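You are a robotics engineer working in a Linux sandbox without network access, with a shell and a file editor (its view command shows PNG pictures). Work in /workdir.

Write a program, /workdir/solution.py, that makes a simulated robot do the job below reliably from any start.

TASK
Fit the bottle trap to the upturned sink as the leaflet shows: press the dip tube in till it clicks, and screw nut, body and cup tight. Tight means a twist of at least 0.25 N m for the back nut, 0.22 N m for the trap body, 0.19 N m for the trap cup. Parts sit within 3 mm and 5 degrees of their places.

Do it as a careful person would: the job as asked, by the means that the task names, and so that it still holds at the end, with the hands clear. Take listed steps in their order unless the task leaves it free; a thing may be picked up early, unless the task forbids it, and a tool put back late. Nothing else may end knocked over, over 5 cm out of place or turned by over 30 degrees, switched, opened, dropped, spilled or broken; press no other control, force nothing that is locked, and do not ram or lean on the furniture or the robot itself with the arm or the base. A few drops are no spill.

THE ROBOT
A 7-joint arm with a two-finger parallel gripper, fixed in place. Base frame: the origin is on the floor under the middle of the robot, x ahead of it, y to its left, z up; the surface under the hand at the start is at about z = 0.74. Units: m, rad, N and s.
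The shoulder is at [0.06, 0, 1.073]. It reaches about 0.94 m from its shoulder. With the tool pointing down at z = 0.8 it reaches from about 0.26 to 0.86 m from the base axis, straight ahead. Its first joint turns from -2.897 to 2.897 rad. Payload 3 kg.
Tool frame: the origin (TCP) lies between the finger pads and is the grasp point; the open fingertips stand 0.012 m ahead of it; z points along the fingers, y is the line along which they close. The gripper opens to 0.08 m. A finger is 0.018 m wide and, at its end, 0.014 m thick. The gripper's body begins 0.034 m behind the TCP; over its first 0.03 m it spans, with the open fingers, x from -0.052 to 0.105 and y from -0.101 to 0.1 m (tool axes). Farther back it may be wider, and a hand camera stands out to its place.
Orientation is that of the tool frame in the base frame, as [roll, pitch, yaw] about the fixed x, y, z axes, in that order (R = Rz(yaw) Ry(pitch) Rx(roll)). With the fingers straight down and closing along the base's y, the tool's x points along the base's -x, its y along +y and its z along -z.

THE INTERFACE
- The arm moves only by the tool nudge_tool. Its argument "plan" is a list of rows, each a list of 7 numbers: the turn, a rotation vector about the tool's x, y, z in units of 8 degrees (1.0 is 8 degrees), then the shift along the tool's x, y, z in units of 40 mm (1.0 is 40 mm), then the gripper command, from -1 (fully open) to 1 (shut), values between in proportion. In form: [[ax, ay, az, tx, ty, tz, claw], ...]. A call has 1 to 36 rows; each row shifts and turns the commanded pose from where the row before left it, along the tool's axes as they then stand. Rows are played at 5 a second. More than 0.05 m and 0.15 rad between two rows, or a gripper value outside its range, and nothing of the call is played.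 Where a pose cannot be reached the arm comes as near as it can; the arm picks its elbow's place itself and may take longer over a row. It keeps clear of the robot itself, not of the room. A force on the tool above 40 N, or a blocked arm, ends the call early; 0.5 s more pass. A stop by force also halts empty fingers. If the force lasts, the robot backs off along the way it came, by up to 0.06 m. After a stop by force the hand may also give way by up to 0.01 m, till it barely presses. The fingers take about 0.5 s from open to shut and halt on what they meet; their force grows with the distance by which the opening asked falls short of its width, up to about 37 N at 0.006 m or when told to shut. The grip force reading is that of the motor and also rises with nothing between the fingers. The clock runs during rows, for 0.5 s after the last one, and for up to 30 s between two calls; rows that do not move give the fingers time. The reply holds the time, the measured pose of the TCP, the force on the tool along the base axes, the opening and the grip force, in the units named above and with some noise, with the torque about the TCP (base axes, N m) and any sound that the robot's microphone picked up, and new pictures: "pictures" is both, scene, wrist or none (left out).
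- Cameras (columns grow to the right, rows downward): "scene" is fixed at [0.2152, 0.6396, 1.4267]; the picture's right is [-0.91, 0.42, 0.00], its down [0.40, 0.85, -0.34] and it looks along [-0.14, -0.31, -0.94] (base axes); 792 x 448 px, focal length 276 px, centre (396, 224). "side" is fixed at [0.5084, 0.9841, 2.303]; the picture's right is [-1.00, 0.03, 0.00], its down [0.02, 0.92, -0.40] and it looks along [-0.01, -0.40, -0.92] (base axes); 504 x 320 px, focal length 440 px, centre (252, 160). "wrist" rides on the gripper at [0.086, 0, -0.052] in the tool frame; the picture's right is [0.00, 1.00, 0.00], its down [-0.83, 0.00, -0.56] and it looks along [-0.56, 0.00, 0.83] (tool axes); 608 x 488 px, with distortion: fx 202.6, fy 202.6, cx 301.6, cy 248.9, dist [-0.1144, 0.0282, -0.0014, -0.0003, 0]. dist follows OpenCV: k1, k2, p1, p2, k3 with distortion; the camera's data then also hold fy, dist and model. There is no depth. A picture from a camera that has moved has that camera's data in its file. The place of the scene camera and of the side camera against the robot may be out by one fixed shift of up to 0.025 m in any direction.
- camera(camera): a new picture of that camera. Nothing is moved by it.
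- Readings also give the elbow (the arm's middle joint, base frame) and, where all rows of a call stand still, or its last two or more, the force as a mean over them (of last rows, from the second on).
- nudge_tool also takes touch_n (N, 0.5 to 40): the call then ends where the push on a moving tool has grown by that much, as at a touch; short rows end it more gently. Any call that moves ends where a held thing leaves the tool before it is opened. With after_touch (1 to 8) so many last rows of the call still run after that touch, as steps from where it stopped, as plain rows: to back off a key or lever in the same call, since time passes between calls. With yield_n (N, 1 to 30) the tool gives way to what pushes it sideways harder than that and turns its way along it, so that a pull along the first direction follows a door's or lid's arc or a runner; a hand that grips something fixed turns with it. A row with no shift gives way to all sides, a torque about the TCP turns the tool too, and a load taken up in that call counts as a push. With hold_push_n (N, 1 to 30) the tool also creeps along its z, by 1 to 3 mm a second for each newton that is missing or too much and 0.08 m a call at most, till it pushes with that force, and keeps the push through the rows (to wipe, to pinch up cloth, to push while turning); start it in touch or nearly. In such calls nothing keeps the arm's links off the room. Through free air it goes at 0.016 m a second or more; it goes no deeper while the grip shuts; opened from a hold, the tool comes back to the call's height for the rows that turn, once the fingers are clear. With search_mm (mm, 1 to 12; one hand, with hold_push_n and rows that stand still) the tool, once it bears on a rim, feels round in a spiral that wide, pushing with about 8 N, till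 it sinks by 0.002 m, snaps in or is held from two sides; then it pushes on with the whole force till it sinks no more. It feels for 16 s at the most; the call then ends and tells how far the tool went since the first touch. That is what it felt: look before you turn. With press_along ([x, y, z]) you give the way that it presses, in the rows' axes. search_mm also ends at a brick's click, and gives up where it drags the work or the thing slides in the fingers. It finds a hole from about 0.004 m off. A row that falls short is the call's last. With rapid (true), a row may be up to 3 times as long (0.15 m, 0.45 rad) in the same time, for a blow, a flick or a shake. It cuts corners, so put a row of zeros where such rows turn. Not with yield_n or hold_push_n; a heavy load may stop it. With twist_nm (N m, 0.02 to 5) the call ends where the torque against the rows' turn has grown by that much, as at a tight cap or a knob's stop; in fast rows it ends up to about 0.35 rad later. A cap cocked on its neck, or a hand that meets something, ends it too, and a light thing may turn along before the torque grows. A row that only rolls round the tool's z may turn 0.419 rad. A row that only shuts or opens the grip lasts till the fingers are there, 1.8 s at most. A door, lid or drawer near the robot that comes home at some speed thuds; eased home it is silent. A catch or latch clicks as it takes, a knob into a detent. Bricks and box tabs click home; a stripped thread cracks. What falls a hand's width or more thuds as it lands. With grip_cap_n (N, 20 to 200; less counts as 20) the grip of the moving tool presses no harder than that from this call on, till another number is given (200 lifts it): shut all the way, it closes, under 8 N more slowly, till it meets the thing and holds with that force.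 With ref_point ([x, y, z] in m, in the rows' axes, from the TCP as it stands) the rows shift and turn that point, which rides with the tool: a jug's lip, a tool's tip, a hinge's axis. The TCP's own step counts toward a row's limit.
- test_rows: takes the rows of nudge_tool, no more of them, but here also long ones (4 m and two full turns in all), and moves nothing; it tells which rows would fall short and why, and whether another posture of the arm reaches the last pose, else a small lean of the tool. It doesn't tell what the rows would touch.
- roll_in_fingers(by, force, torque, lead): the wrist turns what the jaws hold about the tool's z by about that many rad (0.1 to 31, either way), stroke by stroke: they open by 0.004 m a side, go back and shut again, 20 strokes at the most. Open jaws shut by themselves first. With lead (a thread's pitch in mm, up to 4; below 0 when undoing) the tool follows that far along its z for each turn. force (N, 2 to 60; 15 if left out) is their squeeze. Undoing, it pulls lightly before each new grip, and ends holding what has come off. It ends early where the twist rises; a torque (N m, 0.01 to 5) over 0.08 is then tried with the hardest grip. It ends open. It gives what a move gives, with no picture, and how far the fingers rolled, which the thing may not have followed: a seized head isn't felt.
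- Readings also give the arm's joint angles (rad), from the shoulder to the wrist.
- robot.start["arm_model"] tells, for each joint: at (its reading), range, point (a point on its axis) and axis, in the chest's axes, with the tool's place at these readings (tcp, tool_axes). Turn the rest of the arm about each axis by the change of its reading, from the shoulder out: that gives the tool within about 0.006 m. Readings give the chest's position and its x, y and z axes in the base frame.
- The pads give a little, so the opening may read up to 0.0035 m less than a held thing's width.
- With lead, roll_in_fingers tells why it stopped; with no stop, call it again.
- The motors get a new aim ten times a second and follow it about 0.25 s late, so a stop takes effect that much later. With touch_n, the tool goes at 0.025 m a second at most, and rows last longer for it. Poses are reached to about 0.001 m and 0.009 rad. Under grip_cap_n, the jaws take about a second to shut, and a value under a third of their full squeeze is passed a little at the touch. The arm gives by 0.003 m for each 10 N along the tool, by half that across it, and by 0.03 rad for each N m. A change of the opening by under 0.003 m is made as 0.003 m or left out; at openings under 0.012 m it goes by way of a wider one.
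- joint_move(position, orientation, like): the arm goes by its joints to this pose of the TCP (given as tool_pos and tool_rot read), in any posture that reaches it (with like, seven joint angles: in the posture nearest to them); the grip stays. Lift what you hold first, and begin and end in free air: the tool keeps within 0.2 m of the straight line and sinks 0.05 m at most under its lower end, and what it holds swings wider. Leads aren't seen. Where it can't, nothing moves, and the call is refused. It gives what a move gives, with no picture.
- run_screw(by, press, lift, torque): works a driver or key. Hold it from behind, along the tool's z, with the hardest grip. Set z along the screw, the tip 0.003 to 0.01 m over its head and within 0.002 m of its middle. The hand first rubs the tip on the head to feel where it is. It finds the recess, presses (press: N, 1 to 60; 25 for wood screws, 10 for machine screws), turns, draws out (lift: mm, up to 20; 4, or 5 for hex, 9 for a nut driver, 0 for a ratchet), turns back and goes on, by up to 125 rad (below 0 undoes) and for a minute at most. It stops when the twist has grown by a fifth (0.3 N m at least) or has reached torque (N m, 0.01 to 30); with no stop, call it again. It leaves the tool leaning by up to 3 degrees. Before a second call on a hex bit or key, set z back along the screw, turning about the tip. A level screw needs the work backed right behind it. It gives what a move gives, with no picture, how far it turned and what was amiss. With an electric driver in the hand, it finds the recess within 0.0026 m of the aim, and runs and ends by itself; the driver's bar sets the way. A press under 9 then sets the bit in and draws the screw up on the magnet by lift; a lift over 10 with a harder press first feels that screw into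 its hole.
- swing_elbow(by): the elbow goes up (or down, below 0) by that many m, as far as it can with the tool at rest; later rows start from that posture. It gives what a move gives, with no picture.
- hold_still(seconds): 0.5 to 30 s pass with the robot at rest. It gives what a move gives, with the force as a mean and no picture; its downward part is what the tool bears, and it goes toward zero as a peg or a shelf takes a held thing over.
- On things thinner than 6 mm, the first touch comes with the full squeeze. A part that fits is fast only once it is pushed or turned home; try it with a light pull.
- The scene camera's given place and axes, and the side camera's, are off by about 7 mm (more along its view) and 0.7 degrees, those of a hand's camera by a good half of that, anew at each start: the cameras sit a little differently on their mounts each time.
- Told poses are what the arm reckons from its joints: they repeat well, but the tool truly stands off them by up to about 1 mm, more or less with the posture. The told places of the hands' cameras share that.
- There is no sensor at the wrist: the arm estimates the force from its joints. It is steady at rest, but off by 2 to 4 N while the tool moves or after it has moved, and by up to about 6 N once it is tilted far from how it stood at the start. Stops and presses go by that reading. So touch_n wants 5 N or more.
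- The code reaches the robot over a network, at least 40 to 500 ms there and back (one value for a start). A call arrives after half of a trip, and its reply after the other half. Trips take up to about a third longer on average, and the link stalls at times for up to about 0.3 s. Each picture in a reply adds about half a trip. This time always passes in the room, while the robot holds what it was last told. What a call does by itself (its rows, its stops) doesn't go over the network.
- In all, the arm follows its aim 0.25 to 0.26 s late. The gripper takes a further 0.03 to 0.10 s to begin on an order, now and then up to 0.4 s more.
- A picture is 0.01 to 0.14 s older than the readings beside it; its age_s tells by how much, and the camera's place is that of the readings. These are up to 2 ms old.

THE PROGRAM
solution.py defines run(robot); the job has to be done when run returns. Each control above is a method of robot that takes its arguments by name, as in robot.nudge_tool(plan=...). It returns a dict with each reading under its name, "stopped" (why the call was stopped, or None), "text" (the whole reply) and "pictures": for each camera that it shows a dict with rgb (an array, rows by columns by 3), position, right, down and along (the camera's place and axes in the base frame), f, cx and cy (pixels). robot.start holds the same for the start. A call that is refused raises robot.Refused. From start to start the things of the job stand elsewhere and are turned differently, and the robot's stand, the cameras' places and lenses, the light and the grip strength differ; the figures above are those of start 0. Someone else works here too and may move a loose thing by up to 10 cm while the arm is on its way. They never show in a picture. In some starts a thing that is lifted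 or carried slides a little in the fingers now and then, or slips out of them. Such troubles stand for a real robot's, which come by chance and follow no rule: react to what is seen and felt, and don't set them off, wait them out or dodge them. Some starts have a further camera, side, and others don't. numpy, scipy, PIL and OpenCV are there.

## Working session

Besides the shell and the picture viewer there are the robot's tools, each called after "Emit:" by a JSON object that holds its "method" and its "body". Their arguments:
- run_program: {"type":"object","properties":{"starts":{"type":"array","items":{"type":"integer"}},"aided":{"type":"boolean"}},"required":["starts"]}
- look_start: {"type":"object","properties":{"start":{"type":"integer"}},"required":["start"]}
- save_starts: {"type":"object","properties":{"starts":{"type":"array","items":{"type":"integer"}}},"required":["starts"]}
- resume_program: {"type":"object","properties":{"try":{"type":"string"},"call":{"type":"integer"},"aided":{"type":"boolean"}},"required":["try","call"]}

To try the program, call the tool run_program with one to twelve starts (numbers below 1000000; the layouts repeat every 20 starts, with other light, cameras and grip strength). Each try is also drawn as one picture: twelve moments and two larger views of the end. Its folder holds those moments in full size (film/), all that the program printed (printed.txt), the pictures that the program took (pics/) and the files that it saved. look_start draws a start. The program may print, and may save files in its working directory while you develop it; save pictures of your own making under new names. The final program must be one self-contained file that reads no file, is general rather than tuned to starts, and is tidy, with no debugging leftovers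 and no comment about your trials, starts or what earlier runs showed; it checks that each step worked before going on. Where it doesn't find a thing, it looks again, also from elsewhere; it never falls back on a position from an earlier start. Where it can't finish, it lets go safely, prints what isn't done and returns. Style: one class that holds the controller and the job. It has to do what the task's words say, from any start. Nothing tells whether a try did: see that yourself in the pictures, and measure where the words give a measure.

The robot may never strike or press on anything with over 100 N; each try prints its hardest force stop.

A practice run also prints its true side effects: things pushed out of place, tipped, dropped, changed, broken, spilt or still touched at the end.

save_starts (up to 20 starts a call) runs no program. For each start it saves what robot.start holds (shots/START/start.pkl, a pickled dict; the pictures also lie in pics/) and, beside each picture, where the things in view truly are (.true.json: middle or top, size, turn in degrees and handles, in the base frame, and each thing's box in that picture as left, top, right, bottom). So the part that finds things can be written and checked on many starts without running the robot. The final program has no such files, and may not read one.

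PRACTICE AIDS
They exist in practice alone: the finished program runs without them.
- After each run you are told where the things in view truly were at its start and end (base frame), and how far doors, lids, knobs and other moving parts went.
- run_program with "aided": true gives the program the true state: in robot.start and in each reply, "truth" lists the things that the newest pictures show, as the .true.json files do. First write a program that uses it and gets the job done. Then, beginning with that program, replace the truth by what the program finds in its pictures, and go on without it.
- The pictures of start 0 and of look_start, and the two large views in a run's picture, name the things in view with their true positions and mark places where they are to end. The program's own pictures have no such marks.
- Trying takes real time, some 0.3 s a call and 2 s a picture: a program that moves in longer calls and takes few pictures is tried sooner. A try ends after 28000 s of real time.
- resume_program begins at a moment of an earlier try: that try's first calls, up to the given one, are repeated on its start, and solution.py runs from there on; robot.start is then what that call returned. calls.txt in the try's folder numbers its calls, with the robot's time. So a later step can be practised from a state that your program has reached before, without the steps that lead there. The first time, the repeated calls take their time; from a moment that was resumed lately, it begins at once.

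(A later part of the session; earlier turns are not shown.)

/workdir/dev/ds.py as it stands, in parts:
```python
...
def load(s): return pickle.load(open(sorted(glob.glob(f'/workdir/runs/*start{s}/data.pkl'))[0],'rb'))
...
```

Emit:
{"method": "run_program", "body": {"starts": [1,2,6,8,10,14,16,19], "aided": true}}

```text
start 1: the program ran to its end; ended at 870 s after 411 calls; force stops 0; side effects: none; picture: runs/057_start1/film.png
truly, at the start (base frame, m): upturned steel sink middle [0.382, 0.369, 0.807], turned 142.0 degrees; rubber seal middle [0.246, 0.601, 0.762], turned -46.0 degrees; plastic washer middle [0.17, 0.681, 0.762], turned -46.0 degrees; stepped gasket middle [0.12, 0.592, 0.757], turned -108.0 degrees; back nut middle [0.168, 0.794, 0.756], turned 81.0 degrees; trap body middle [0.844, 0.218, 0.771], turned 3.0 degrees; dip tube middle [0.575, 0.177, 0.765], turned 63.0 degrees; trap cup middle [0.695, 0.176, 0.778], turned 64.0 degrees; parts board middle [0.632, 0.189, 0.761], turned -44.0 degrees
truly, at the end (base frame, m): upturned steel sink middle [0.382, 0.369, 0.807], turned 142.0 degrees; rubber seal middle [0.245, 0.601, 0.762], turned -47.0 degrees; plastic washer middle [0.652, 0.101, 0.754], turned -149.0 degrees; stepped gasket middle [0.613, 0.277, 0.757], turned 33.0 degrees; back nut middle [0.143, 0.578, 0.759], turned -104.0 degrees; trap body middle [0.844, 0.218, 0.771], turned 3.0 degrees; dip tube middle [0.578, 0.181, 0.764], turned 64.0 degrees; trap cup middle [0.695, 0.176, 0.778], turned 64.0 degrees; parts board middle [0.632, 0.189, 0.761], turned -44.0 degrees
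gasket 0 calls 28 - 41 OK gasket at [120.5 591.8 797.6] tilt 0.1 err [-0.5 -0.2  0.6] true tilt 0
gasket 1 calls 45 - 66 OK gasket at [223.5 503.1 797.1] tilt 0.2 err [0.5 0.1 0.1] true tilt 0
gasket 2 calls 70 - 121 OK gasket at [142.5 575.6 797.2] tilt 0.0 err [0.5 0.6 0.2] true tilt 0
gasket 3 calls 125 - 146 OK gasket at [220.  510.1 797.7] tilt 0.1 err [-0.   0.1  0.7] true tilt 1
nut 0 calls 156 - 170 OK nut at [167.7 794.5 796.1] tilt 20.9 err [-0.3  0.5  0.1] true tilt 21
nut 1 calls 175 - 232 OK nut at [141.  540.2 799.5] tilt 0.2 err [0.  0.2 0.5] true tilt 0
nut 2 calls 236 - 260 OK nut at [326.6 404.2 865.3] tilt 12.4 err [-0.4 -0.8 -0.7] true tilt 12
nut 3 calls 266 - 290 OK nut at [329.8 407.  866. ] tilt 12.2 err [-0.2 -0.   0. ] true tilt 12
washer 0 calls 301 - 314 OK washer at [170.2 681.6 801.6] tilt 0.1 err [ 0.2  0.6 -0.4] true tilt 0
washer 1 calls 318 - 339 OK washer at [290.  484.9 785. ] tilt 4.6 err [ 0.  -0.1 -0. ] true tilt 5
washer 2 calls 344 - 369 OK washer at [344.1 412.9 861.8] tilt 15.7 err [ 2.1 -1.1 -1.2] true tilt 15
washer 3 calls 375 - 400 OK washer at [344.  410.9 863.2] tilt 15.8 err [ 0.   0.9 -0.8] true tilt 15
calls 411 real 870

start 2: the program ran to its end; ended at 1112 s after 441 calls; force stops 1, the hardest at 40 N; side effects: none; picture: runs/057_start2/film.png
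truly, at the start (base frame, m): upturned steel sink middle [0.371, 0.442, 0.807], turned -45.0 degrees; rubber seal middle [0.149, 0.628, 0.762], turned -51.0 degrees; plastic washer middle [0.08, 0.713, 0.762], turned -51.0 degrees; stepped gasket middle [0.205, 0.706, 0.757], turned 142.0 degrees; back nut middle [0.245, 0.611, 0.759], turned 132.0 degrees; trap body middle [0.517, 0.331, 0.772], turned -142.0 degrees; dip tube middle [0.542, 0.235, 0.764], turned -159.0 degrees; trap cup middle [0.728, 0.204, 0.778], turned -89.0 degrees; parts board middle [0.598, 0.216, 0.761], turned -45.0 degrees
truly, at the end (base frame, m): upturned steel sink middle [0.371, 0.442, 0.807], turned -45.0 degrees; rubber seal middle [0.092, 0.556, 0.754], turned 125.0 degrees; plastic washer middle [0.08, 0.713, 0.762], turned -51.0 degrees; stepped gasket middle [0.248, 0.608, 0.756], turned 108.0 degrees; back nut middle [0.246, 0.612, 0.759], turned 131.0 degrees; trap body middle [0.517, 0.331, 0.772], turned -142.0 degrees; dip tube middle [0.542, 0.235, 0.764], turned -159.0 degrees; trap cup middle [0.728, 0.204, 0.778], turned -89.0 degrees; parts board middle [0.103, 0.661, 0.75], turned -51.0 degrees
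    gasket trouble: the gasket is not where it was 35
gasket 0 calls 28 - 53 OK gasket at [176.7 715.9 798.1] tilt 0.0 err [-0.3 -0.1  0.1] true tilt 0
    gasket trouble: stopped in row 4: the held thing left the tool; the commanded pose is  78
gasket 1 calls 57 - 93 OK gasket at [206.4 614.2 803.6] tilt 32.5 err [ 0.4  0.2 -0.4] true tilt 34
gasket 2 calls 97 - 125 OK gasket at [280.9 557.7 785.4] tilt 0.2 err [-0.1 -0.3  0.4] true tilt 1
    gasket trouble: the gasket cannot be reached where it lies 190
    gasket trouble: the gasket cannot be reached where it lies 216
    gasket trouble: the gasket cannot be reached where it lies 222
    gasket trouble: the gasket cannot be reached where it lies 248
    gasket trouble: the gasket cannot be reached where it lies 274
    gasket trouble: the gasket cannot be reached where it lies 300
gasket 3 calls 130 - 302 FAILED 
seal 0 calls 302 - 314 OK seal at [149.1 628.  802.6] tilt 0.1 err [ 0.1  0.  -0.4] true tilt 0
    seal trouble: the fingers missed the seal 332
seal 1 calls 318 - 347 OK seal at [242.2 550.3 782. ] tilt 0.1 err [-0.8  0.3 -0. ] true tilt 0
    seal trouble: stopped in row 5: the held thing left the tool; the commanded pose is  378
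seal 2 calls 352 - 393 OK seal at [328.6 481.5 864.4] tilt 14.9 err [-1.4 -0.5 -0.6] true tilt 16
    seal trouble: stopped in row 1: the force on the tool passed its limit at 40 N (the  416
seal 3 calls 398 - 430 OK seal at [302.5 449.3 859.4] tilt 12.4 err [ 1.5 -1.7 -1.6] true tilt 167
calls 441 real 1402

start 6: the program crashed; ended at 0 s after 0 calls; force stops 0; side effects: none; picture: runs/057_start6/film.png
truly, at the start (base frame, m): upturned steel sink middle [0.495, 0.426, 0.807], turned 37.0 degrees; rubber seal middle [0.325, 0.63, 0.762], turned -48.0 degrees; plastic washer middle [0.251, 0.712, 0.762], turned -48.0 degrees; stepped gasket middle [0.168, 0.699, 0.757], turned 120.0 degrees; back nut middle [0.221, 0.783, 0.759], turned 131.0 degrees; trap body middle [0.648, 0.167, 0.777], turned -5.0 degrees; dip tube middle [0.885, 0.264, 0.765], turned 37.0 degrees; trap cup middle [0.774, 0.134, 0.778], turned 129.0 degrees; parts board middle [0.277, 0.661, 0.75], turned -48.0 degrees
truly, at the end (base frame, m): upturned steel sink middle [0.495, 0.426, 0.807], turned 37.0 degrees; rubber seal middle [0.325, 0.63, 0.762], turned -48.0 degrees; plastic washer middle [0.251, 0.712, 0.762], turned -48.0 degrees; stepped gasket middle [0.168, 0.699, 0.757], turned 120.0 degrees; back nut middle [0.221, 0.783, 0.759], turned 131.0 degrees; trap body middle [0.648, 0.167, 0.777], turned -5.0 degrees; dip tube middle [0.885, 0.264, 0.765], turned 37.0 degrees; trap cup middle [0.774, 0.134, 0.778], turned 129.0 degrees; parts board middle [0.277, 0.661, 0.75], turned -48.0 degrees
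Traceback (most recent call last):
  File "solution.py", line 1984, in run
    t0 = time.time(); f = Spy(robot); rng = np.random.default_rng(int(robot.start['tool_pos'][0] * 1e4) + SEED)
                                            ~~~~~~~~~~~~~~~~~~~~~^^^^^^^^^^^^^^^^^^^^^^^^^^^^^^^^^^^^^^^^^^^^^^
  File "numpy/random/_generator.pyx", line 5082, in numpy.random._generator.default_rng
  File "numpy/random/_pcg64.pyx", line 123, in numpy.random._pcg64.PCG64.__init__
  File "numpy/random/bit_generator.pyx", line 535, in numpy.random.bit_generator.BitGenerator.__init__
  File "numpy/random/bit_generator.pyx", line 315, in numpy.random.bit_generator.SeedSequence.__init__
  File "numpy/random/bit_generator.pyx", line 389, in numpy.random.bit_generator.SeedSequence.get_assembled_entropy
  File "numpy/random/bit_generator.pyx", line 140, in numpy.random.bit_generator._coerce_to_uint32_array
  File "numpy/random/bit_generator.pyx", line 70, in numpy.random.bit_generator._int_to_uint32_array
ValueError: expected non-negative integer

start 8: the program ran to its end; ended at 941 s after 467 calls; force stops 0; side effects: none; picture: runs/057_start8/film.png
truly, at the start (base frame, m): upturned steel sink middle [0.473, 0.375, 0.807], turned -44.0 degrees; rubber seal middle [0.3, 0.54, 0.762], turned -47.0 degrees; plastic washer middle [0.226, 0.621, 0.762], turned -47.0 degrees; stepped gasket middle [0.183, 0.512, 0.757], turned 4.0 degrees; back nut middle [0.376, 0.654, 0.758], turned 138.0 degrees; trap body middle [0.643, 0.257, 0.771], turned 77.0 degrees; dip tube middle [0.636, 0.115, 0.765], turned 91.0 degrees; trap cup middle [0.75, 0.106, 0.778], turned 148.0 degrees; parts board middle [0.252, 0.57, 0.75], turned -47.0 degrees
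truly, at the end (base frame, m): upturned steel sink middle [0.473, 0.375, 0.807], turned -44.0 degrees; rubber seal middle [0.3, 0.552, 0.762], turned -45.0 degrees; plastic washer middle [0.248, 0.465, 0.754], turned 79.0 degrees; stepped gasket middle [0.194, 0.524, 0.757], turned 116.0 degrees; back nut middle [0.388, 0.671, 0.755], turned 141.0 degrees; trap body middle [0.643, 0.257, 0.771], turned 77.0 degrees; dip tube middle [0.616, 0.092, 0.764], turned -82.0 degrees; trap cup middle [0.75, 0.106, 0.778], turned 148.0 degrees; parts board middle [0.704, 0.11, 0.761], turned -45.0 degrees
    gasket trouble: the gasket is not where it was 35
gasket 0 calls 28 - 58 OK gasket at [127.5 560.6 796.7] tilt 0.2 err [-0.5 -0.4 -0.3] true tilt 1
gasket 1 calls 62 - 87 OK gasket at [345.6 452.1 785.2] tilt 0.2 err [0.6 0.1 0.2] true tilt 0
gasket 2 calls 91 - 113 OK gasket at [305.3 505.5 799.9] tilt 24.5 err [ 0.3 -0.5 -7.1] true tilt 154
gasket 3 calls 118 - 160 OK gasket at [186.4 509.5 797.3] tilt 0.2 err [ 0.4 -0.5  0.3] true tilt 0
washer 0 calls 168 - 180 OK washer at [230.9 623.  801.7] tilt 0.3 err [ 0.9 -0.  -0.3] true tilt 0
washer 1 calls 184 - 206 OK washer at [340.3 518.5 800.2] tilt 15.3 err [ 0.3 -0.5 -0.8] true tilt 164
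washer 2 calls 210 - 230 OK washer at [331.6 575.4 803. ] tilt 17.7 err [1.6 1.4 1. ] true tilt 162
    washer trouble: the fingers missed the washer 248
washer 3 calls 234 - 263 OK washer at [364.2 530.6 793. ] tilt 0.1 err [ 0.2  0.6 -1. ] true tilt 180
tube 0 calls 271 - 317 OK tube at [704.4 336.3 849.1] tilt 79.7 err [ 0.4 -0.7  0.1] true tilt 80
tube 1 calls 321 - 367 OK tube at [496.2 204.7 856. ] tilt 71.1 err [ 0.2 -0.3 -0. ] true tilt 71
tube 2 calls 371 - 426 OK tube at [639.5 320.2 856. ] tilt 71.0 err [ 0.5 -0.8 -0. ] true tilt 71
tube 3 calls 430 - 459 OK tube at [496.6 204.3 856.1] tilt 70.7 err [-0.4 -0.7  1.1] true tilt 71
calls 467 real 1019

start 10: the program ran to its end; ended at 1945 s after 801 calls; force stops 0; side effects: tr cup on the floor; picture: runs/057_start10/film.png
truly, at the start (base frame, m): upturned steel sink middle [0.46, 0.376, 0.807], turned 136.0 degrees; rubber seal middle [0.255, 0.579, 0.762], turned -41.0 degrees; plastic washer middle [0.172, 0.651, 0.762], turned -41.0 degrees; stepped gasket middle [0.217, 0.759, 0.757], turned -105.0 degrees; back nut middle [0.339, 0.548, 0.756], turned 60.0 degrees; trap body middle [0.499, 0.137, 0.776], turned -155.0 degrees; dip tube middle [0.581, 0.207, 0.764], turned 35.0 degrees; trap cup middle [0.799, 0.16, 0.778], turned -152.0 degrees; parts board middle [0.653, 0.139, 0.761], turned -41.0 degrees
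truly, at the end (base frame, m): upturned steel sink middle [0.46, 0.376, 0.807], turned 136.0 degrees; rubber seal middle [0.658, 0.069, 0.754], turned 160.0 degrees; plastic washer middle [0.172, 0.652, 0.762], turned -41.0 degrees; stepped gasket middle [0.154, 0.547, 0.757], turned 59.0 degrees; back nut middle [0.339, 0.548, 0.756], turned 60.0 degrees; trap body middle [0.499, 0.137, 0.776], turned -155.0 degrees; dip tube middle [0.565, 0.177, 0.764], turned 63.0 degrees; trap cup middle [1.148, -0.476, 0.026], turned -142.0 degrees; parts board middle [0.203, 0.604, 0.75], turned -41.0 degrees; leaflet middle [0.602, 0.625, 0.873], turned -45.0 degrees
gasket 0 calls 28 - 42 OK gasket at [217.2 760.4 796.8] tilt 0.2 err [ 0.2  0.4 -0.2] true tilt 0
gasket 1 calls 46 - 73 OK gasket at [364.2 485.1 785.3] tilt 0.1 err [0.2 0.1 0.3] true tilt 0
    gasket trouble: stopped in row 4: the held thing left the tool; the commanded pose is  104
    gasket trouble: stopped in row 3: the held thing left the tool; the commanded pose is  118
    gasket trouble: stopped in row 4: the held thing left the tool; the commanded pose is  132
gasket 2 calls 78 - 149 OK gasket at [425.8 413.  864.9] tilt 0.3 err [0.8 0.  1.9] true tilt 1
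    throw: the held thing left the tool; the commanded pose is now the 
gasket 3 calls 153 - 174 OK gasket at [265.  522.5 796.4] tilt 3.0 err [-0.   0.5 -0.6] true tilt 1
seal 0 calls 182 - 194 OK seal at [254.3 579.4 802.7] tilt 0.0 err [ 0.3  0.4 -0.3] true tilt 0
seal 1 calls 198 - 218 OK seal at [295.6 546.8 804.4] tilt 22.5 err [-0.4 -0.2 -0.6] true tilt 23
seal 2 calls 222 - 307 OK seal at [422.4 419.3 864.5] tilt 15.3 err [-0.6  0.3 -0.5] true tilt 15
seal 3 calls 312 - 333 OK seal at [399.2 414.9 859. ] tilt 14.0 err [ 0.2 -3.1 -1. ] true tilt 167
cup 0 calls 344 - 358 OK cup at [799.3 159.  818.6] tilt 0.0 err [ 0.3 -1.  -0.4] true tilt 0
cup 1 calls 362 - 407 OK cup at [720.1 166.3 818.6] tilt 0.3 err [ 0.1 -0.7 -0.4] true tilt 0
cup 2 calls 411 - 480 OK cup at [723.1 179.  818.4] tilt 0.1 err [ 1.1 -1.  -0.6] true tilt 0
    cup trouble: the cup is not where it was 552
    cup trouble: the cup is not where it was 604
    cup trouble: the cup is not where it was 646
    cup trouble: the cup is not where it was 700
    cup trouble: the cup is not where it was 746
    cup trouble: the cup is not where it was 799
cup 3 calls 485 - 801 FAILED 
calls 801 real 1949

start 14: the program ran to its end; ended at 2409 s after 1198 calls; force stops 0; side effects: tr body was dropped, not set down; picture: runs/057_start14/film.png
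truly, at the start (base frame, m): upturned steel sink middle [0.46, -0.121, 0.807], turned -85.0 degrees; rubber seal middle [0.497, 0.153, 0.762], turned -88.0 degrees; plastic washer middle [0.493, 0.263, 0.762], turned -88.0 degrees; stepped gasket middle [0.416, 0.218, 0.757], turned -123.0 degrees; back nut middle [0.621, 0.18, 0.759], turned 76.0 degrees; trap body middle [0.504, -0.32, 0.774], turned -152.0 degrees; dip tube middle [0.63, -0.519, 0.752], turned 5.0 degrees; trap cup middle [0.572, -0.444, 0.778], turned 83.0 degrees
truly, at the end (base frame, m): upturned steel sink middle [0.461, -0.121, 0.807], turned -85.0 degrees; rubber seal middle [0.497, 0.153, 0.762], turned -88.0 degrees; plastic washer middle [0.493, 0.263, 0.762], turned -88.0 degrees; stepped gasket middle [0.444, -0.481, 0.761], turned -161.0 degrees; back nut middle [0.621, 0.18, 0.759], turned 76.0 degrees; trap body middle [0.439, -0.522, 0.777], turned 33.0 degrees; dip tube middle [0.635, -0.536, 0.752], turned 1.0 degrees; leaflet middle [0.775, -0.251, 0.873], turned -92.0 degrees; parts board middle [0.48, 0.207, 0.75], turned -88.0 degrees; parts board middle [0.461, -0.458, 0.761], turned -89.0 degrees
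gasket 0 calls 28 - 41 OK gasket at [416.6 218.2 797.4] tilt 0.1 err [0.6 0.2 0.4] true tilt 0
gasket 1 calls 45 - 66 OK gasket at [433.1  76.3 797.5] tilt 0.3 err [ 0.1 -0.7  0.5] true tilt 1
gasket 2 calls 70 - 115 OK gasket at [ 417.7 -477.2  797.2] tilt 0.1 err [-0.3 -0.2  0.2] true tilt 0
gasket 3 calls 119 - 168 OK gasket at [ 412.8 -475.5  795.6] tilt 0.0 err [-0.2 -0.5 -0.4] true tilt 0
    body trouble: stopped in row 5: the held thing left the tool; the commanded pose is  234
body 0 calls 176 - 248 OK body at [ 462.  -390.9  839.9] tilt 0.2 err [-0.  -0.9 -0.1] true tilt 0
body 1 calls 252 - 272 OK body at [ 455.8 -339.9  839.6] tilt 0.3 err [ 0.8 -0.9 -0.4] true tilt 0
    body trouble: the held thing left the tool; the commanded pose is now the measured o 314
    body trouble: the body is not where it was 332
body 2 calls 276 - 377 OK body at [ 460.3 -382.6  839.7] tilt 0.1 err [ 0.3 -0.6 -0.3] true tilt 0
body 3 calls 381 - 430 OK body at [ 458.5 -382.6  839.6] tilt 0.1 err [-0.5 -0.6 -0.4] true tilt 0
cup 0 calls 438 - 451 OK cup at [ 571.  -444.8  818.3] tilt 0.1 err [-0.  -0.8  0.3] true tilt 0
    cup trouble: the cup is not seen in the hand 505
cup 1 calls 455 - 534 OK cup at [ 559.8 -458.5  818.2] tilt 0.2 err [-0.2 -1.5  0.2] true tilt 0
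    throw: the held thing left the tool; the commanded pose is now the 
cup 2 calls 538 - 633 OK cup at [ 498.2 -382.   817.8] tilt 0.2 err [ 0.2 -1.  -0.2] true tilt 0
    cup trouble: the cup is not where it was 727
    cup trouble: the cup is not where it was 822
    cup trouble: the cup is not where it was 913
    cup trouble: the cup is not where it was 1040
    cup trouble: the cup is not where it was 1104
    cup trouble: the cup is not where it was 1196
cup 3 calls 637 - 1198 FAILED 
calls 1198 real 2436

start 16: the program ran to its end; ended at 1292 s after 580 calls; force stops 0; side effects: tr cup on the floor; picture: runs/057_start16/film.png
truly, at the start (base frame, m): upturned steel sink middle [0.507, 0.326, 0.807], turned -49.0 degrees; rubber seal middle [0.358, 0.528, 0.762], turned -48.0 degrees; plastic washer middle [0.285, 0.611, 0.762], turned -48.0 degrees; stepped gasket middle [0.247, 0.542, 0.757], turned -98.0 degrees; back nut middle [0.459, 0.546, 0.759], turned -61.0 degrees; trap body middle [0.661, 0.193, 0.773], turned -72.0 degrees; dip tube middle [0.667, 0.082, 0.765], turned -81.0 degrees; trap cup middle [0.835, 0.161, 0.778], turned -31.0 degrees; parts board middle [0.31, 0.56, 0.75], turned -48.0 degrees
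truly, at the end (base frame, m): upturned steel sink middle [0.507, 0.326, 0.807], turned -49.0 degrees; rubber seal middle [0.304, 0.462, 0.754], turned 8.0 degrees; plastic washer middle [0.304, 0.453, 0.759], turned 115.0 degrees; stepped gasket middle [0.254, 0.51, 0.757], turned 21.0 degrees; back nut middle [0.459, 0.546, 0.759], turned -61.0 degrees; trap body middle [0.662, 0.192, 0.774], turned -71.0 degrees; dip tube middle [0.702, 0.034, 0.764], turned -46.0 degrees; parts board middle [0.31, 0.56, 0.75], turned -48.0 degrees; leaflet middle [0.739, 0.562, 0.873], turned -47.0 degrees
gasket 0 calls 28 - 41 OK gasket at [247.  541.7 797.5] tilt 0.1 err [-0.  -0.3  0.5] true tilt 0
    gasket trouble: the gasket is not where it was 62
gasket 1 calls 45 - 85 OK gasket at [266.1 522.1 797.4] tilt 0.1 err [0.1 0.1 0.4] true tilt 0
gasket 2 calls 89 - 110 OK gasket at [385.5 425.2 785. ] tilt 0.1 err [0.5 0.2 0. ] true tilt 0
    gasket trouble: the held thing left the tool; the commanded pose is now the measured o 142
gasket 3 calls 114 - 179 OK gasket at [239.5 508.4 796.6] tilt 0.2 err [0.5 0.4 0.6] true tilt 0
cup 0 calls 187 - 202 OK cup at [835.6 160.  818.6] tilt 0.2 err [ 0.6 -1.   0.6] true tilt 0
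cup 1 calls 207 - 232 OK cup at [560.3 113.2 812.7] tilt 14.2 err [ 0.3  0.2 -0.3] true tilt 14
cup 2 calls 236 - 371 OK cup at [752.8 -11.9 818.8] tilt 0.3 err [-0.2 -0.9 -0.2] true tilt 0
    LookupError('the cup is not to be found') 473
cup 3 calls 375 - 473 FAILED 
washer 0 calls 473 - 487 OK washer at [285.3 610.7 801.6] tilt 0.1 err [ 0.3  0.7 -0.4] true tilt 0
    washer trouble: the washer is not where it was 500
washer 1 calls 491 - 515 OK washer at [409.1 452.8 789.8] tilt 16.4 err [ 0.1 -0.2 -0.2] true tilt 16
washer 2 calls 520 - 544 OK washer at [408.2 445.8 788.2] tilt 15.3 err [ 1.2 -1.2 -0.8] true tilt 165
washer 3 calls 549 - 573 OK washer at [350.9 524.1 806.2] tilt 0.1 err [ 0.9  0.1 -0.8] true tilt 179
calls 580 real 1485

start 19: the program ran to its end; ended at 1155 s after 555 calls; force stops 0; side effects: tr nut was dropped, not set down; picture: runs/057_start19/film.png
truly, at the start (base frame, m): upturned steel sink middle [0.48, 0.354, 0.807], turned -42.0 degrees; rubber seal middle [0.285, 0.509, 0.762], turned -53.0 degrees; plastic washer middle [0.22, 0.597, 0.762], turned -53.0 degrees; stepped gasket middle [0.331, 0.634, 0.757], turned 119.0 degrees; back nut middle [0.249, 0.418, 0.759], turned 170.0 degrees; trap body middle [0.614, 0.239, 0.77], turned 56.0 degrees; dip tube middle [0.676, 0.182, 0.764], turned -171.0 degrees; trap cup middle [0.834, 0.074, 0.778], turned 0.0 degrees; parts board middle [0.698, 0.107, 0.761], turned -48.0 degrees
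truly, at the end (base frame, m): upturned steel sink middle [0.48, 0.354, 0.807], turned -42.0 degrees; rubber seal middle [0.285, 0.509, 0.762], turned -53.0 degrees; plastic washer middle [0.22, 0.597, 0.762], turned -53.0 degrees; stepped gasket middle [0.675, 0.021, 0.757], turned 34.0 degrees; back nut middle [0.181, 0.499, 0.759], turned 40.0 degrees; trap body middle [0.613, 0.239, 0.771], turned 54.0 degrees; dip tube middle [0.593, 0.111, 0.764], turned -80.0 degrees; trap cup middle [0.834, 0.074, 0.778], turned 0.0 degrees; parts board middle [0.698, 0.107, 0.761], turned -48.0 degrees; leaflet middle [0.699, 0.518, 0.873], turned -47.0 degrees
gasket 0 calls 28 - 42 OK gasket at [330.4 633.8 796.6] tilt 0.1 err [-0.6  0.8 -0.4] true tilt 0
gasket 1 calls 46 - 71 OK gasket at [450.3 397.  862.7] tilt 0.1 err [0.3 0.  1.7] true tilt 0
gasket 2 calls 77 - 103 OK gasket at [441.9 406.1 865.2] tilt 14.5 err [0.9 0.1 0.2] true tilt 14
    gasket trouble: stopped in row 5: the held thing left the tool; the commanded pose is  132
gasket 3 calls 107 - 148 OK gasket at [322.4 431.6 793. ] tilt 33.1 err [-0.6 -0.4  1. ] true tilt 36
nut 0 calls 159 - 173 OK nut at [249.  418.4 798.8] tilt 0.2 err [-0.   0.4 -0.2] true tilt 0
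    nut trouble: stopped in row 6: the held thing left the tool; the commanded pose is  197
nut 1 calls 177 - 267 OK nut at [186.6 455.1 798.2] tilt 0.1 err [-0.4  0.1  0.2] true tilt 0
nut 2 calls 271 - 291 OK nut at [263.2 400.  799.1] tilt 0.2 err [ 0.2 -0.   0.1] true tilt 0
nut 3 calls 295 - 318 OK nut at [322.5 386.1 786.8] tilt 0.0 err [-0.5  0.1  0.8] true tilt 0
tube 0 calls 328 - 346 OK tube at [692.9 288.5 860.8] tilt 65.3 err [-0.1 -0.5  0.8] true tilt 65
tube 1 calls 350 - 378 OK tube at [707.7 305.7 863.2] tilt 61.6 err [-0.3  0.7  1.2] true tilt 62
tube 2 calls 382 - 468 OK tube at [625.9 327.2 861. ] tilt 65.3 err [-1.1  0.2  1. ] true tilt 65
tube 3 calls 472 - 546 OK tube at [626.6 327.3 860.7] tilt 65.3 err [-0.4  0.3  0.7] true tilt 65
calls 555 real 1648
```

```bash
cd /workdir; for r in 057_start14 057_start19 057_start1 057_start8; do echo == $r; grep 'plan_rest\|thud' runs/$r/log.txt | sed 's/ p \[.* q [-0-9. ]*/ /; s/   */ /g' | cut -c1-120 | grep -v ',0\]' ; done; echo; grep -h 'plan_rest' runs/05[2456]_*/log.txt | sed 's/.*\],//; s/\].*//' | sort | uniq -c
```

```text
== 057_start14
[43 88s] . nudge 4 heard: thud thud
[68 137s] . nudge 4 heard: thud thud
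[92 183s] < plan_rest = [[ 429.8 -481. 805.2],0.027] (0s)
[117 226s] . nudge 4 heard: thud thud
[145 276s] < plan_rest = [[ 425.8 -479.8 805.2],0.030] (0s)
[250 465s] . nudge 4 heard: thud thud
[274 521s] . nudge 4 heard: thud thud
[379 744s] . nudge 4 heard: thud thud
[453 883s] . nudge 4 heard: thud thud
[610 1197s] < plan_rest = [[ 509.3 -381.7 805.4],0.004] (1s)
[635 1244s] . nudge 4 heard: thud thud
[636 1245s] . nudge 1 heard: thud thud
[637 1247s] . nudge 6 heard: thud thud
== 057_start19
[105 210s] . nudge 4 heard: thud thud
[175 336s] . nudge 4 heard: thud thud
[212 405s] < plan_rest = [[182.1 489.1 783.3],0.002] (0s)
[293 558s] . nudge 4 heard: thud thud
[348 659s] . nudge 4 heard: thud thud
[380 715s] . nudge 4 heard: thud thud
[470 985s] . nudge 4 heard: thud thud
== 057_start1
[43 109s] . nudge 4 heard: thud thud
[68 159s] . nudge 4 heard: thud thud
[123 262s] . nudge 4 heard: thud thud
[234 484s] . nudge 4 heard: thud thud
[316 685s] . nudge 4 heard: thud thud
== 057_start8
[60 129s] . nudge 4 heard: thud thud
[89 183s] . nudge 4 heard: thud thud
[116 233s] . nudge 4 heard: thud thud
[140 278s] < plan_rest = [[196.7 522.6 805.8],0.038] (1s)
[208 410s] . nudge 4 heard: thud thud
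[232 458s] . nudge 4 heard: thud thud
[319 628s] . nudge 4 heard: thud, thud thud, thud
[369 753s] . nudge 4 heard: thud thud
[428 864s] . nudge 4 heard: thud thud

     89 0
      1 0.022
```

```bash
cd /workdir; awk -F'[][ ]' '$2>=633 && $2<=830' runs/057_start14/log.txt | grep -v '\] *\. ' | cut -c1-170 | grep -v '< match' | head -60; python - <<'EOF'
import pickle,glob
for f in sorted(glob.glob('/workdir/runs/057_start14/m*.pkl')):
    m=pickle.load(open(f,'rb'))
    if 630<m['call']<730:
        t=[x for x in m['reading'].get('truth',[]) if x['name']=='trap cup']
        print(f[-8:],m['call'],[(x['centre'],x.get('tilt')) for x in t])
EOF
```

```text
[633 1236s]      < check_load view = None cup at [ 498.2 -382.   817.8] tilt 0.2 err [ 0.2 -1.  -0.2] true tilt 0 load [-0.4  0.  37.3] axis [   0.   -0. -100.] (0s)
[633 1236s]    < pick = None  (9s)
[633 1236s]  < fetch = None  (177s)
[635 1244s]  > let_go
[637 1247s]  < let_go = None  (2s)
[637 1247s]  > fetch cup
[637 1247s]    > locate cup
[637 1247s]      > look_closely cup [ 466.6 -169.8  854.6]
[641 1255s]      < look_closely = [0.288,[ 444.1 -141.5  840.7]]  (9s)
[645 1262s]      > look_closely cup [ 345.8 -343.8  779.3]
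[649 1291s]      < look_closely = [0.308,[ 314.3 -354.9  778.2]]  (17s)
[649 1291s]      > look_closely cup [ 419.5 -136.7  850.7]
[655 1302s]      < look_closely = [0.409,[ 444.3 -117.8  833.9]]  (10s)
[659 1310s]      > look_closely cup [ 357.7 -357.8  778. ]
[663 1322s]      < look_closely = [0.243,[ 345.5 -312.8  776.9]]  (9s)
[667 1330s]      > look_closely cup [395.3 101.9 770.9]
[673 1350s]      < look_closely = [0.151,[430.   83.7 792. ]]  (14s)
[673 1350s]      > look_closely cup [560.8 131.3 780.8]
[677 1360s]      < look_closely = [0.180,[580.1  82.1 774.9]]  (8s)
[681 1368s]      > look_closely cup [427.5 -97.7 856.8]
[685 1396s]      < look_closely = [0.380,[ 444.  -115.6  829.5]]  (17s)
[685 1396s]      > look_closely cup [ 350.4 -343.9  777.7]
[689 1404s]      < look_closely = [0.210,[ 341.4 -310.8  774.6]]  (7s)
[689 1404s]      > look_closely cup [367.2  90.8 780. ]
[692 1412s]        REFUSED joint_move it found no way there; nothing moved
[694 1414s]        REFUSED joint_move it found no way there; nothing moved
[696 1415s]        REFUSED joint_move it found no way there; nothing moved
[698 1416s]        REFUSED joint_move it found no way there; nothing moved
[700 1417s]        REFUSED joint_move it found no way there; nothing moved
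[701 1417s]        REFUSED joint_move it found no way there; nothing moved
[702 1417s]        REFUSED joint_move it found no way there; nothing moved
[703 1417s]        REFUSED joint_move it found no way there; nothing moved
[705 1419s]        REFUSED joint_move it found no way there; nothing moved
[707 1420s]        REFUSED joint_move it found no way there; nothing moved
[708 1420s]        REFUSED joint_move it found no way there; nothing moved
[710 1422s]        REFUSED joint_move it found no way there; nothing moved
[712 1423s]        REFUSED joint_move it found no way there; nothing moved
[713 1423s]        REFUSED joint_move it found no way there; nothing moved
[714 1423s]        REFUSED joint_move it found no way there; nothing moved
[716 1424s]        REFUSED joint_move it found no way there; nothing moved
[718 1425s]        REFUSED joint_move it found no way there; nothing moved
[720 1426s]        REFUSED joint_move it found no way there; nothing moved
[723 1428s]      < look_closely = [0.262,[332.9  87.  777.7]]  (19s)
[723 1428s]    < locate = None cup at [ 443.2 -118.6  860.4] tilt 3.1 err [389.2  61.4 788.4] true tilt 180 (218s)
[723 1428s]    < plan_grasp cup = plan(cost 0.3 slant 0 h 37 op 71 skew 0)  (1s)
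[723 1428s]    > pick cup plan(cost 0.3 slant 0 h 37 op 71 skew 0)
[727 1435s]    < pick = RAISED RuntimeError('the cup is not where it was')  (5s)
[727 1435s]  < fetch = RAISED RuntimeError('the cup is not where it was')  (224s)
[727 1435s]  > let_go
[729 1438s]  < let_go = None  (2s)
[729 1438s]  > fetch cup
[729 1438s]    > seen_on_stack cup
[733 1444s]      < track_stack [view,view] = True sink at [ 460.7 -121.   807. ] tilt 0.0 err [-0.3 -0.   0. ] true tilt 0 axis [ 460.7 -121.   740. ] (0s)
[733 1444s]    < seen_on_stack = False cup at [ 443.2 -118.6  860.4] tilt 3.1 err [389.2  61.4 788.4] true tilt 180 sink at [ 460.7 -121.   807. ] tilt 0.0 err [-0.3 -0. 
[733 1444s]    > locate cup
[733 1444s]      > look_closely cup [ 443.2 -118.6  860.4]
[737 1451s]      < look_closely = [0.442,[ 452.6 -117.5  826.6]]  (5s)
[741 1458s]      > look_closely cup [364.2  90.9 780.4]
[744 1487s]        REFUSED joint_move it found no way there; nothing moved
[746 1489s]        REFUSED joint_move it found no way there; nothing moved
m174.pkl 633 [([0.498, -0.381, 0.818], 0)]
m175.pkl 639 [([0.054, -0.18, 0.072], 180)]
m176.pkl 641 [([0.054, -0.18, 0.072], 180)]
m177.pkl 643 [([0.054, -0.18, 0.072], 180)]
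m178.pkl 645 [([0.054, -0.18, 0.072], 180)]
m179.pkl 647 [([0.054, -0.18, 0.072], 180)]
m180.pkl 649 [([0.054, -0.18, 0.072], 180)]
m181.pkl 651 [([0.054, -0.18, 0.072], 180)]
m182.pkl 653 [([0.054, -0.18, 0.072], 180)]
m183.pkl 655 [([0.054, -0.18, 0.072], 180)]
m184.pkl 657 [([0.054, -0.18, 0.072], 180)]
m185.pkl 659 [([0.054, -0.18, 0.072], 180)]
m186.pkl 661 [([0.054, -0.18, 0.072], 180)]
m187.pkl 663 [([0.054, -0.18, 0.072], 180)]
m188.pkl 665 [([0.054, -0.18, 0.072], 180)]
m189.pkl 667 [([0.054, -0.18, 0.072], 180)]
m190.pkl 670 [([0.054, -0.18, 0.072], 180)]
m191.pkl 673 [([0.054, -0.18, 0.072], 180)]
m192.pkl 675 [([0.054, -0.18, 0.072], 180)]
m193.pkl 677 [([0.054, -0.18, 0.072], 180)]
m194.pkl 679 [([0.054, -0.18, 0.072], 180)]
m195.pkl 681 [([0.054, -0.18, 0.072], 180)]
m196.pkl 683 [([0.054, -0.18, 0.072], 180)]
m197.pkl 685 [([0.054, -0.18, 0.072], 180)]
m198.pkl 687 [([0.054, -0.18, 0.072], 180)]
m199.pkl 689 [([0.054, -0.18, 0.072], 180)]
m200.pkl 692 [([0.054, -0.18, 0.072], 180)]
m201.pkl 723 [([0.054, -0.18, 0.072], 180)]
m202.pkl 727 [([0.054, -0.18, 0.072], 180)]
```

```bash
cd /workdir && ls src && diff -r src dev/src_w13d && echo same; cat src/*.py > solution.py && wc solution.py && python -c "import solution; print('ok')" && grep -n -i -E "truth|open\(|pickle|log\.txt|imwrite|harness|chaos|debug|TODO|start [0-9]" solution.py
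```

```text
10_head.py
20_init.py
30_pictures.py
40_finding.py
50_arm.py
60_looking.py
70_handling.py
80_job.py
90_run.py
same
 1855 12585 99407 solution.py
ok
```

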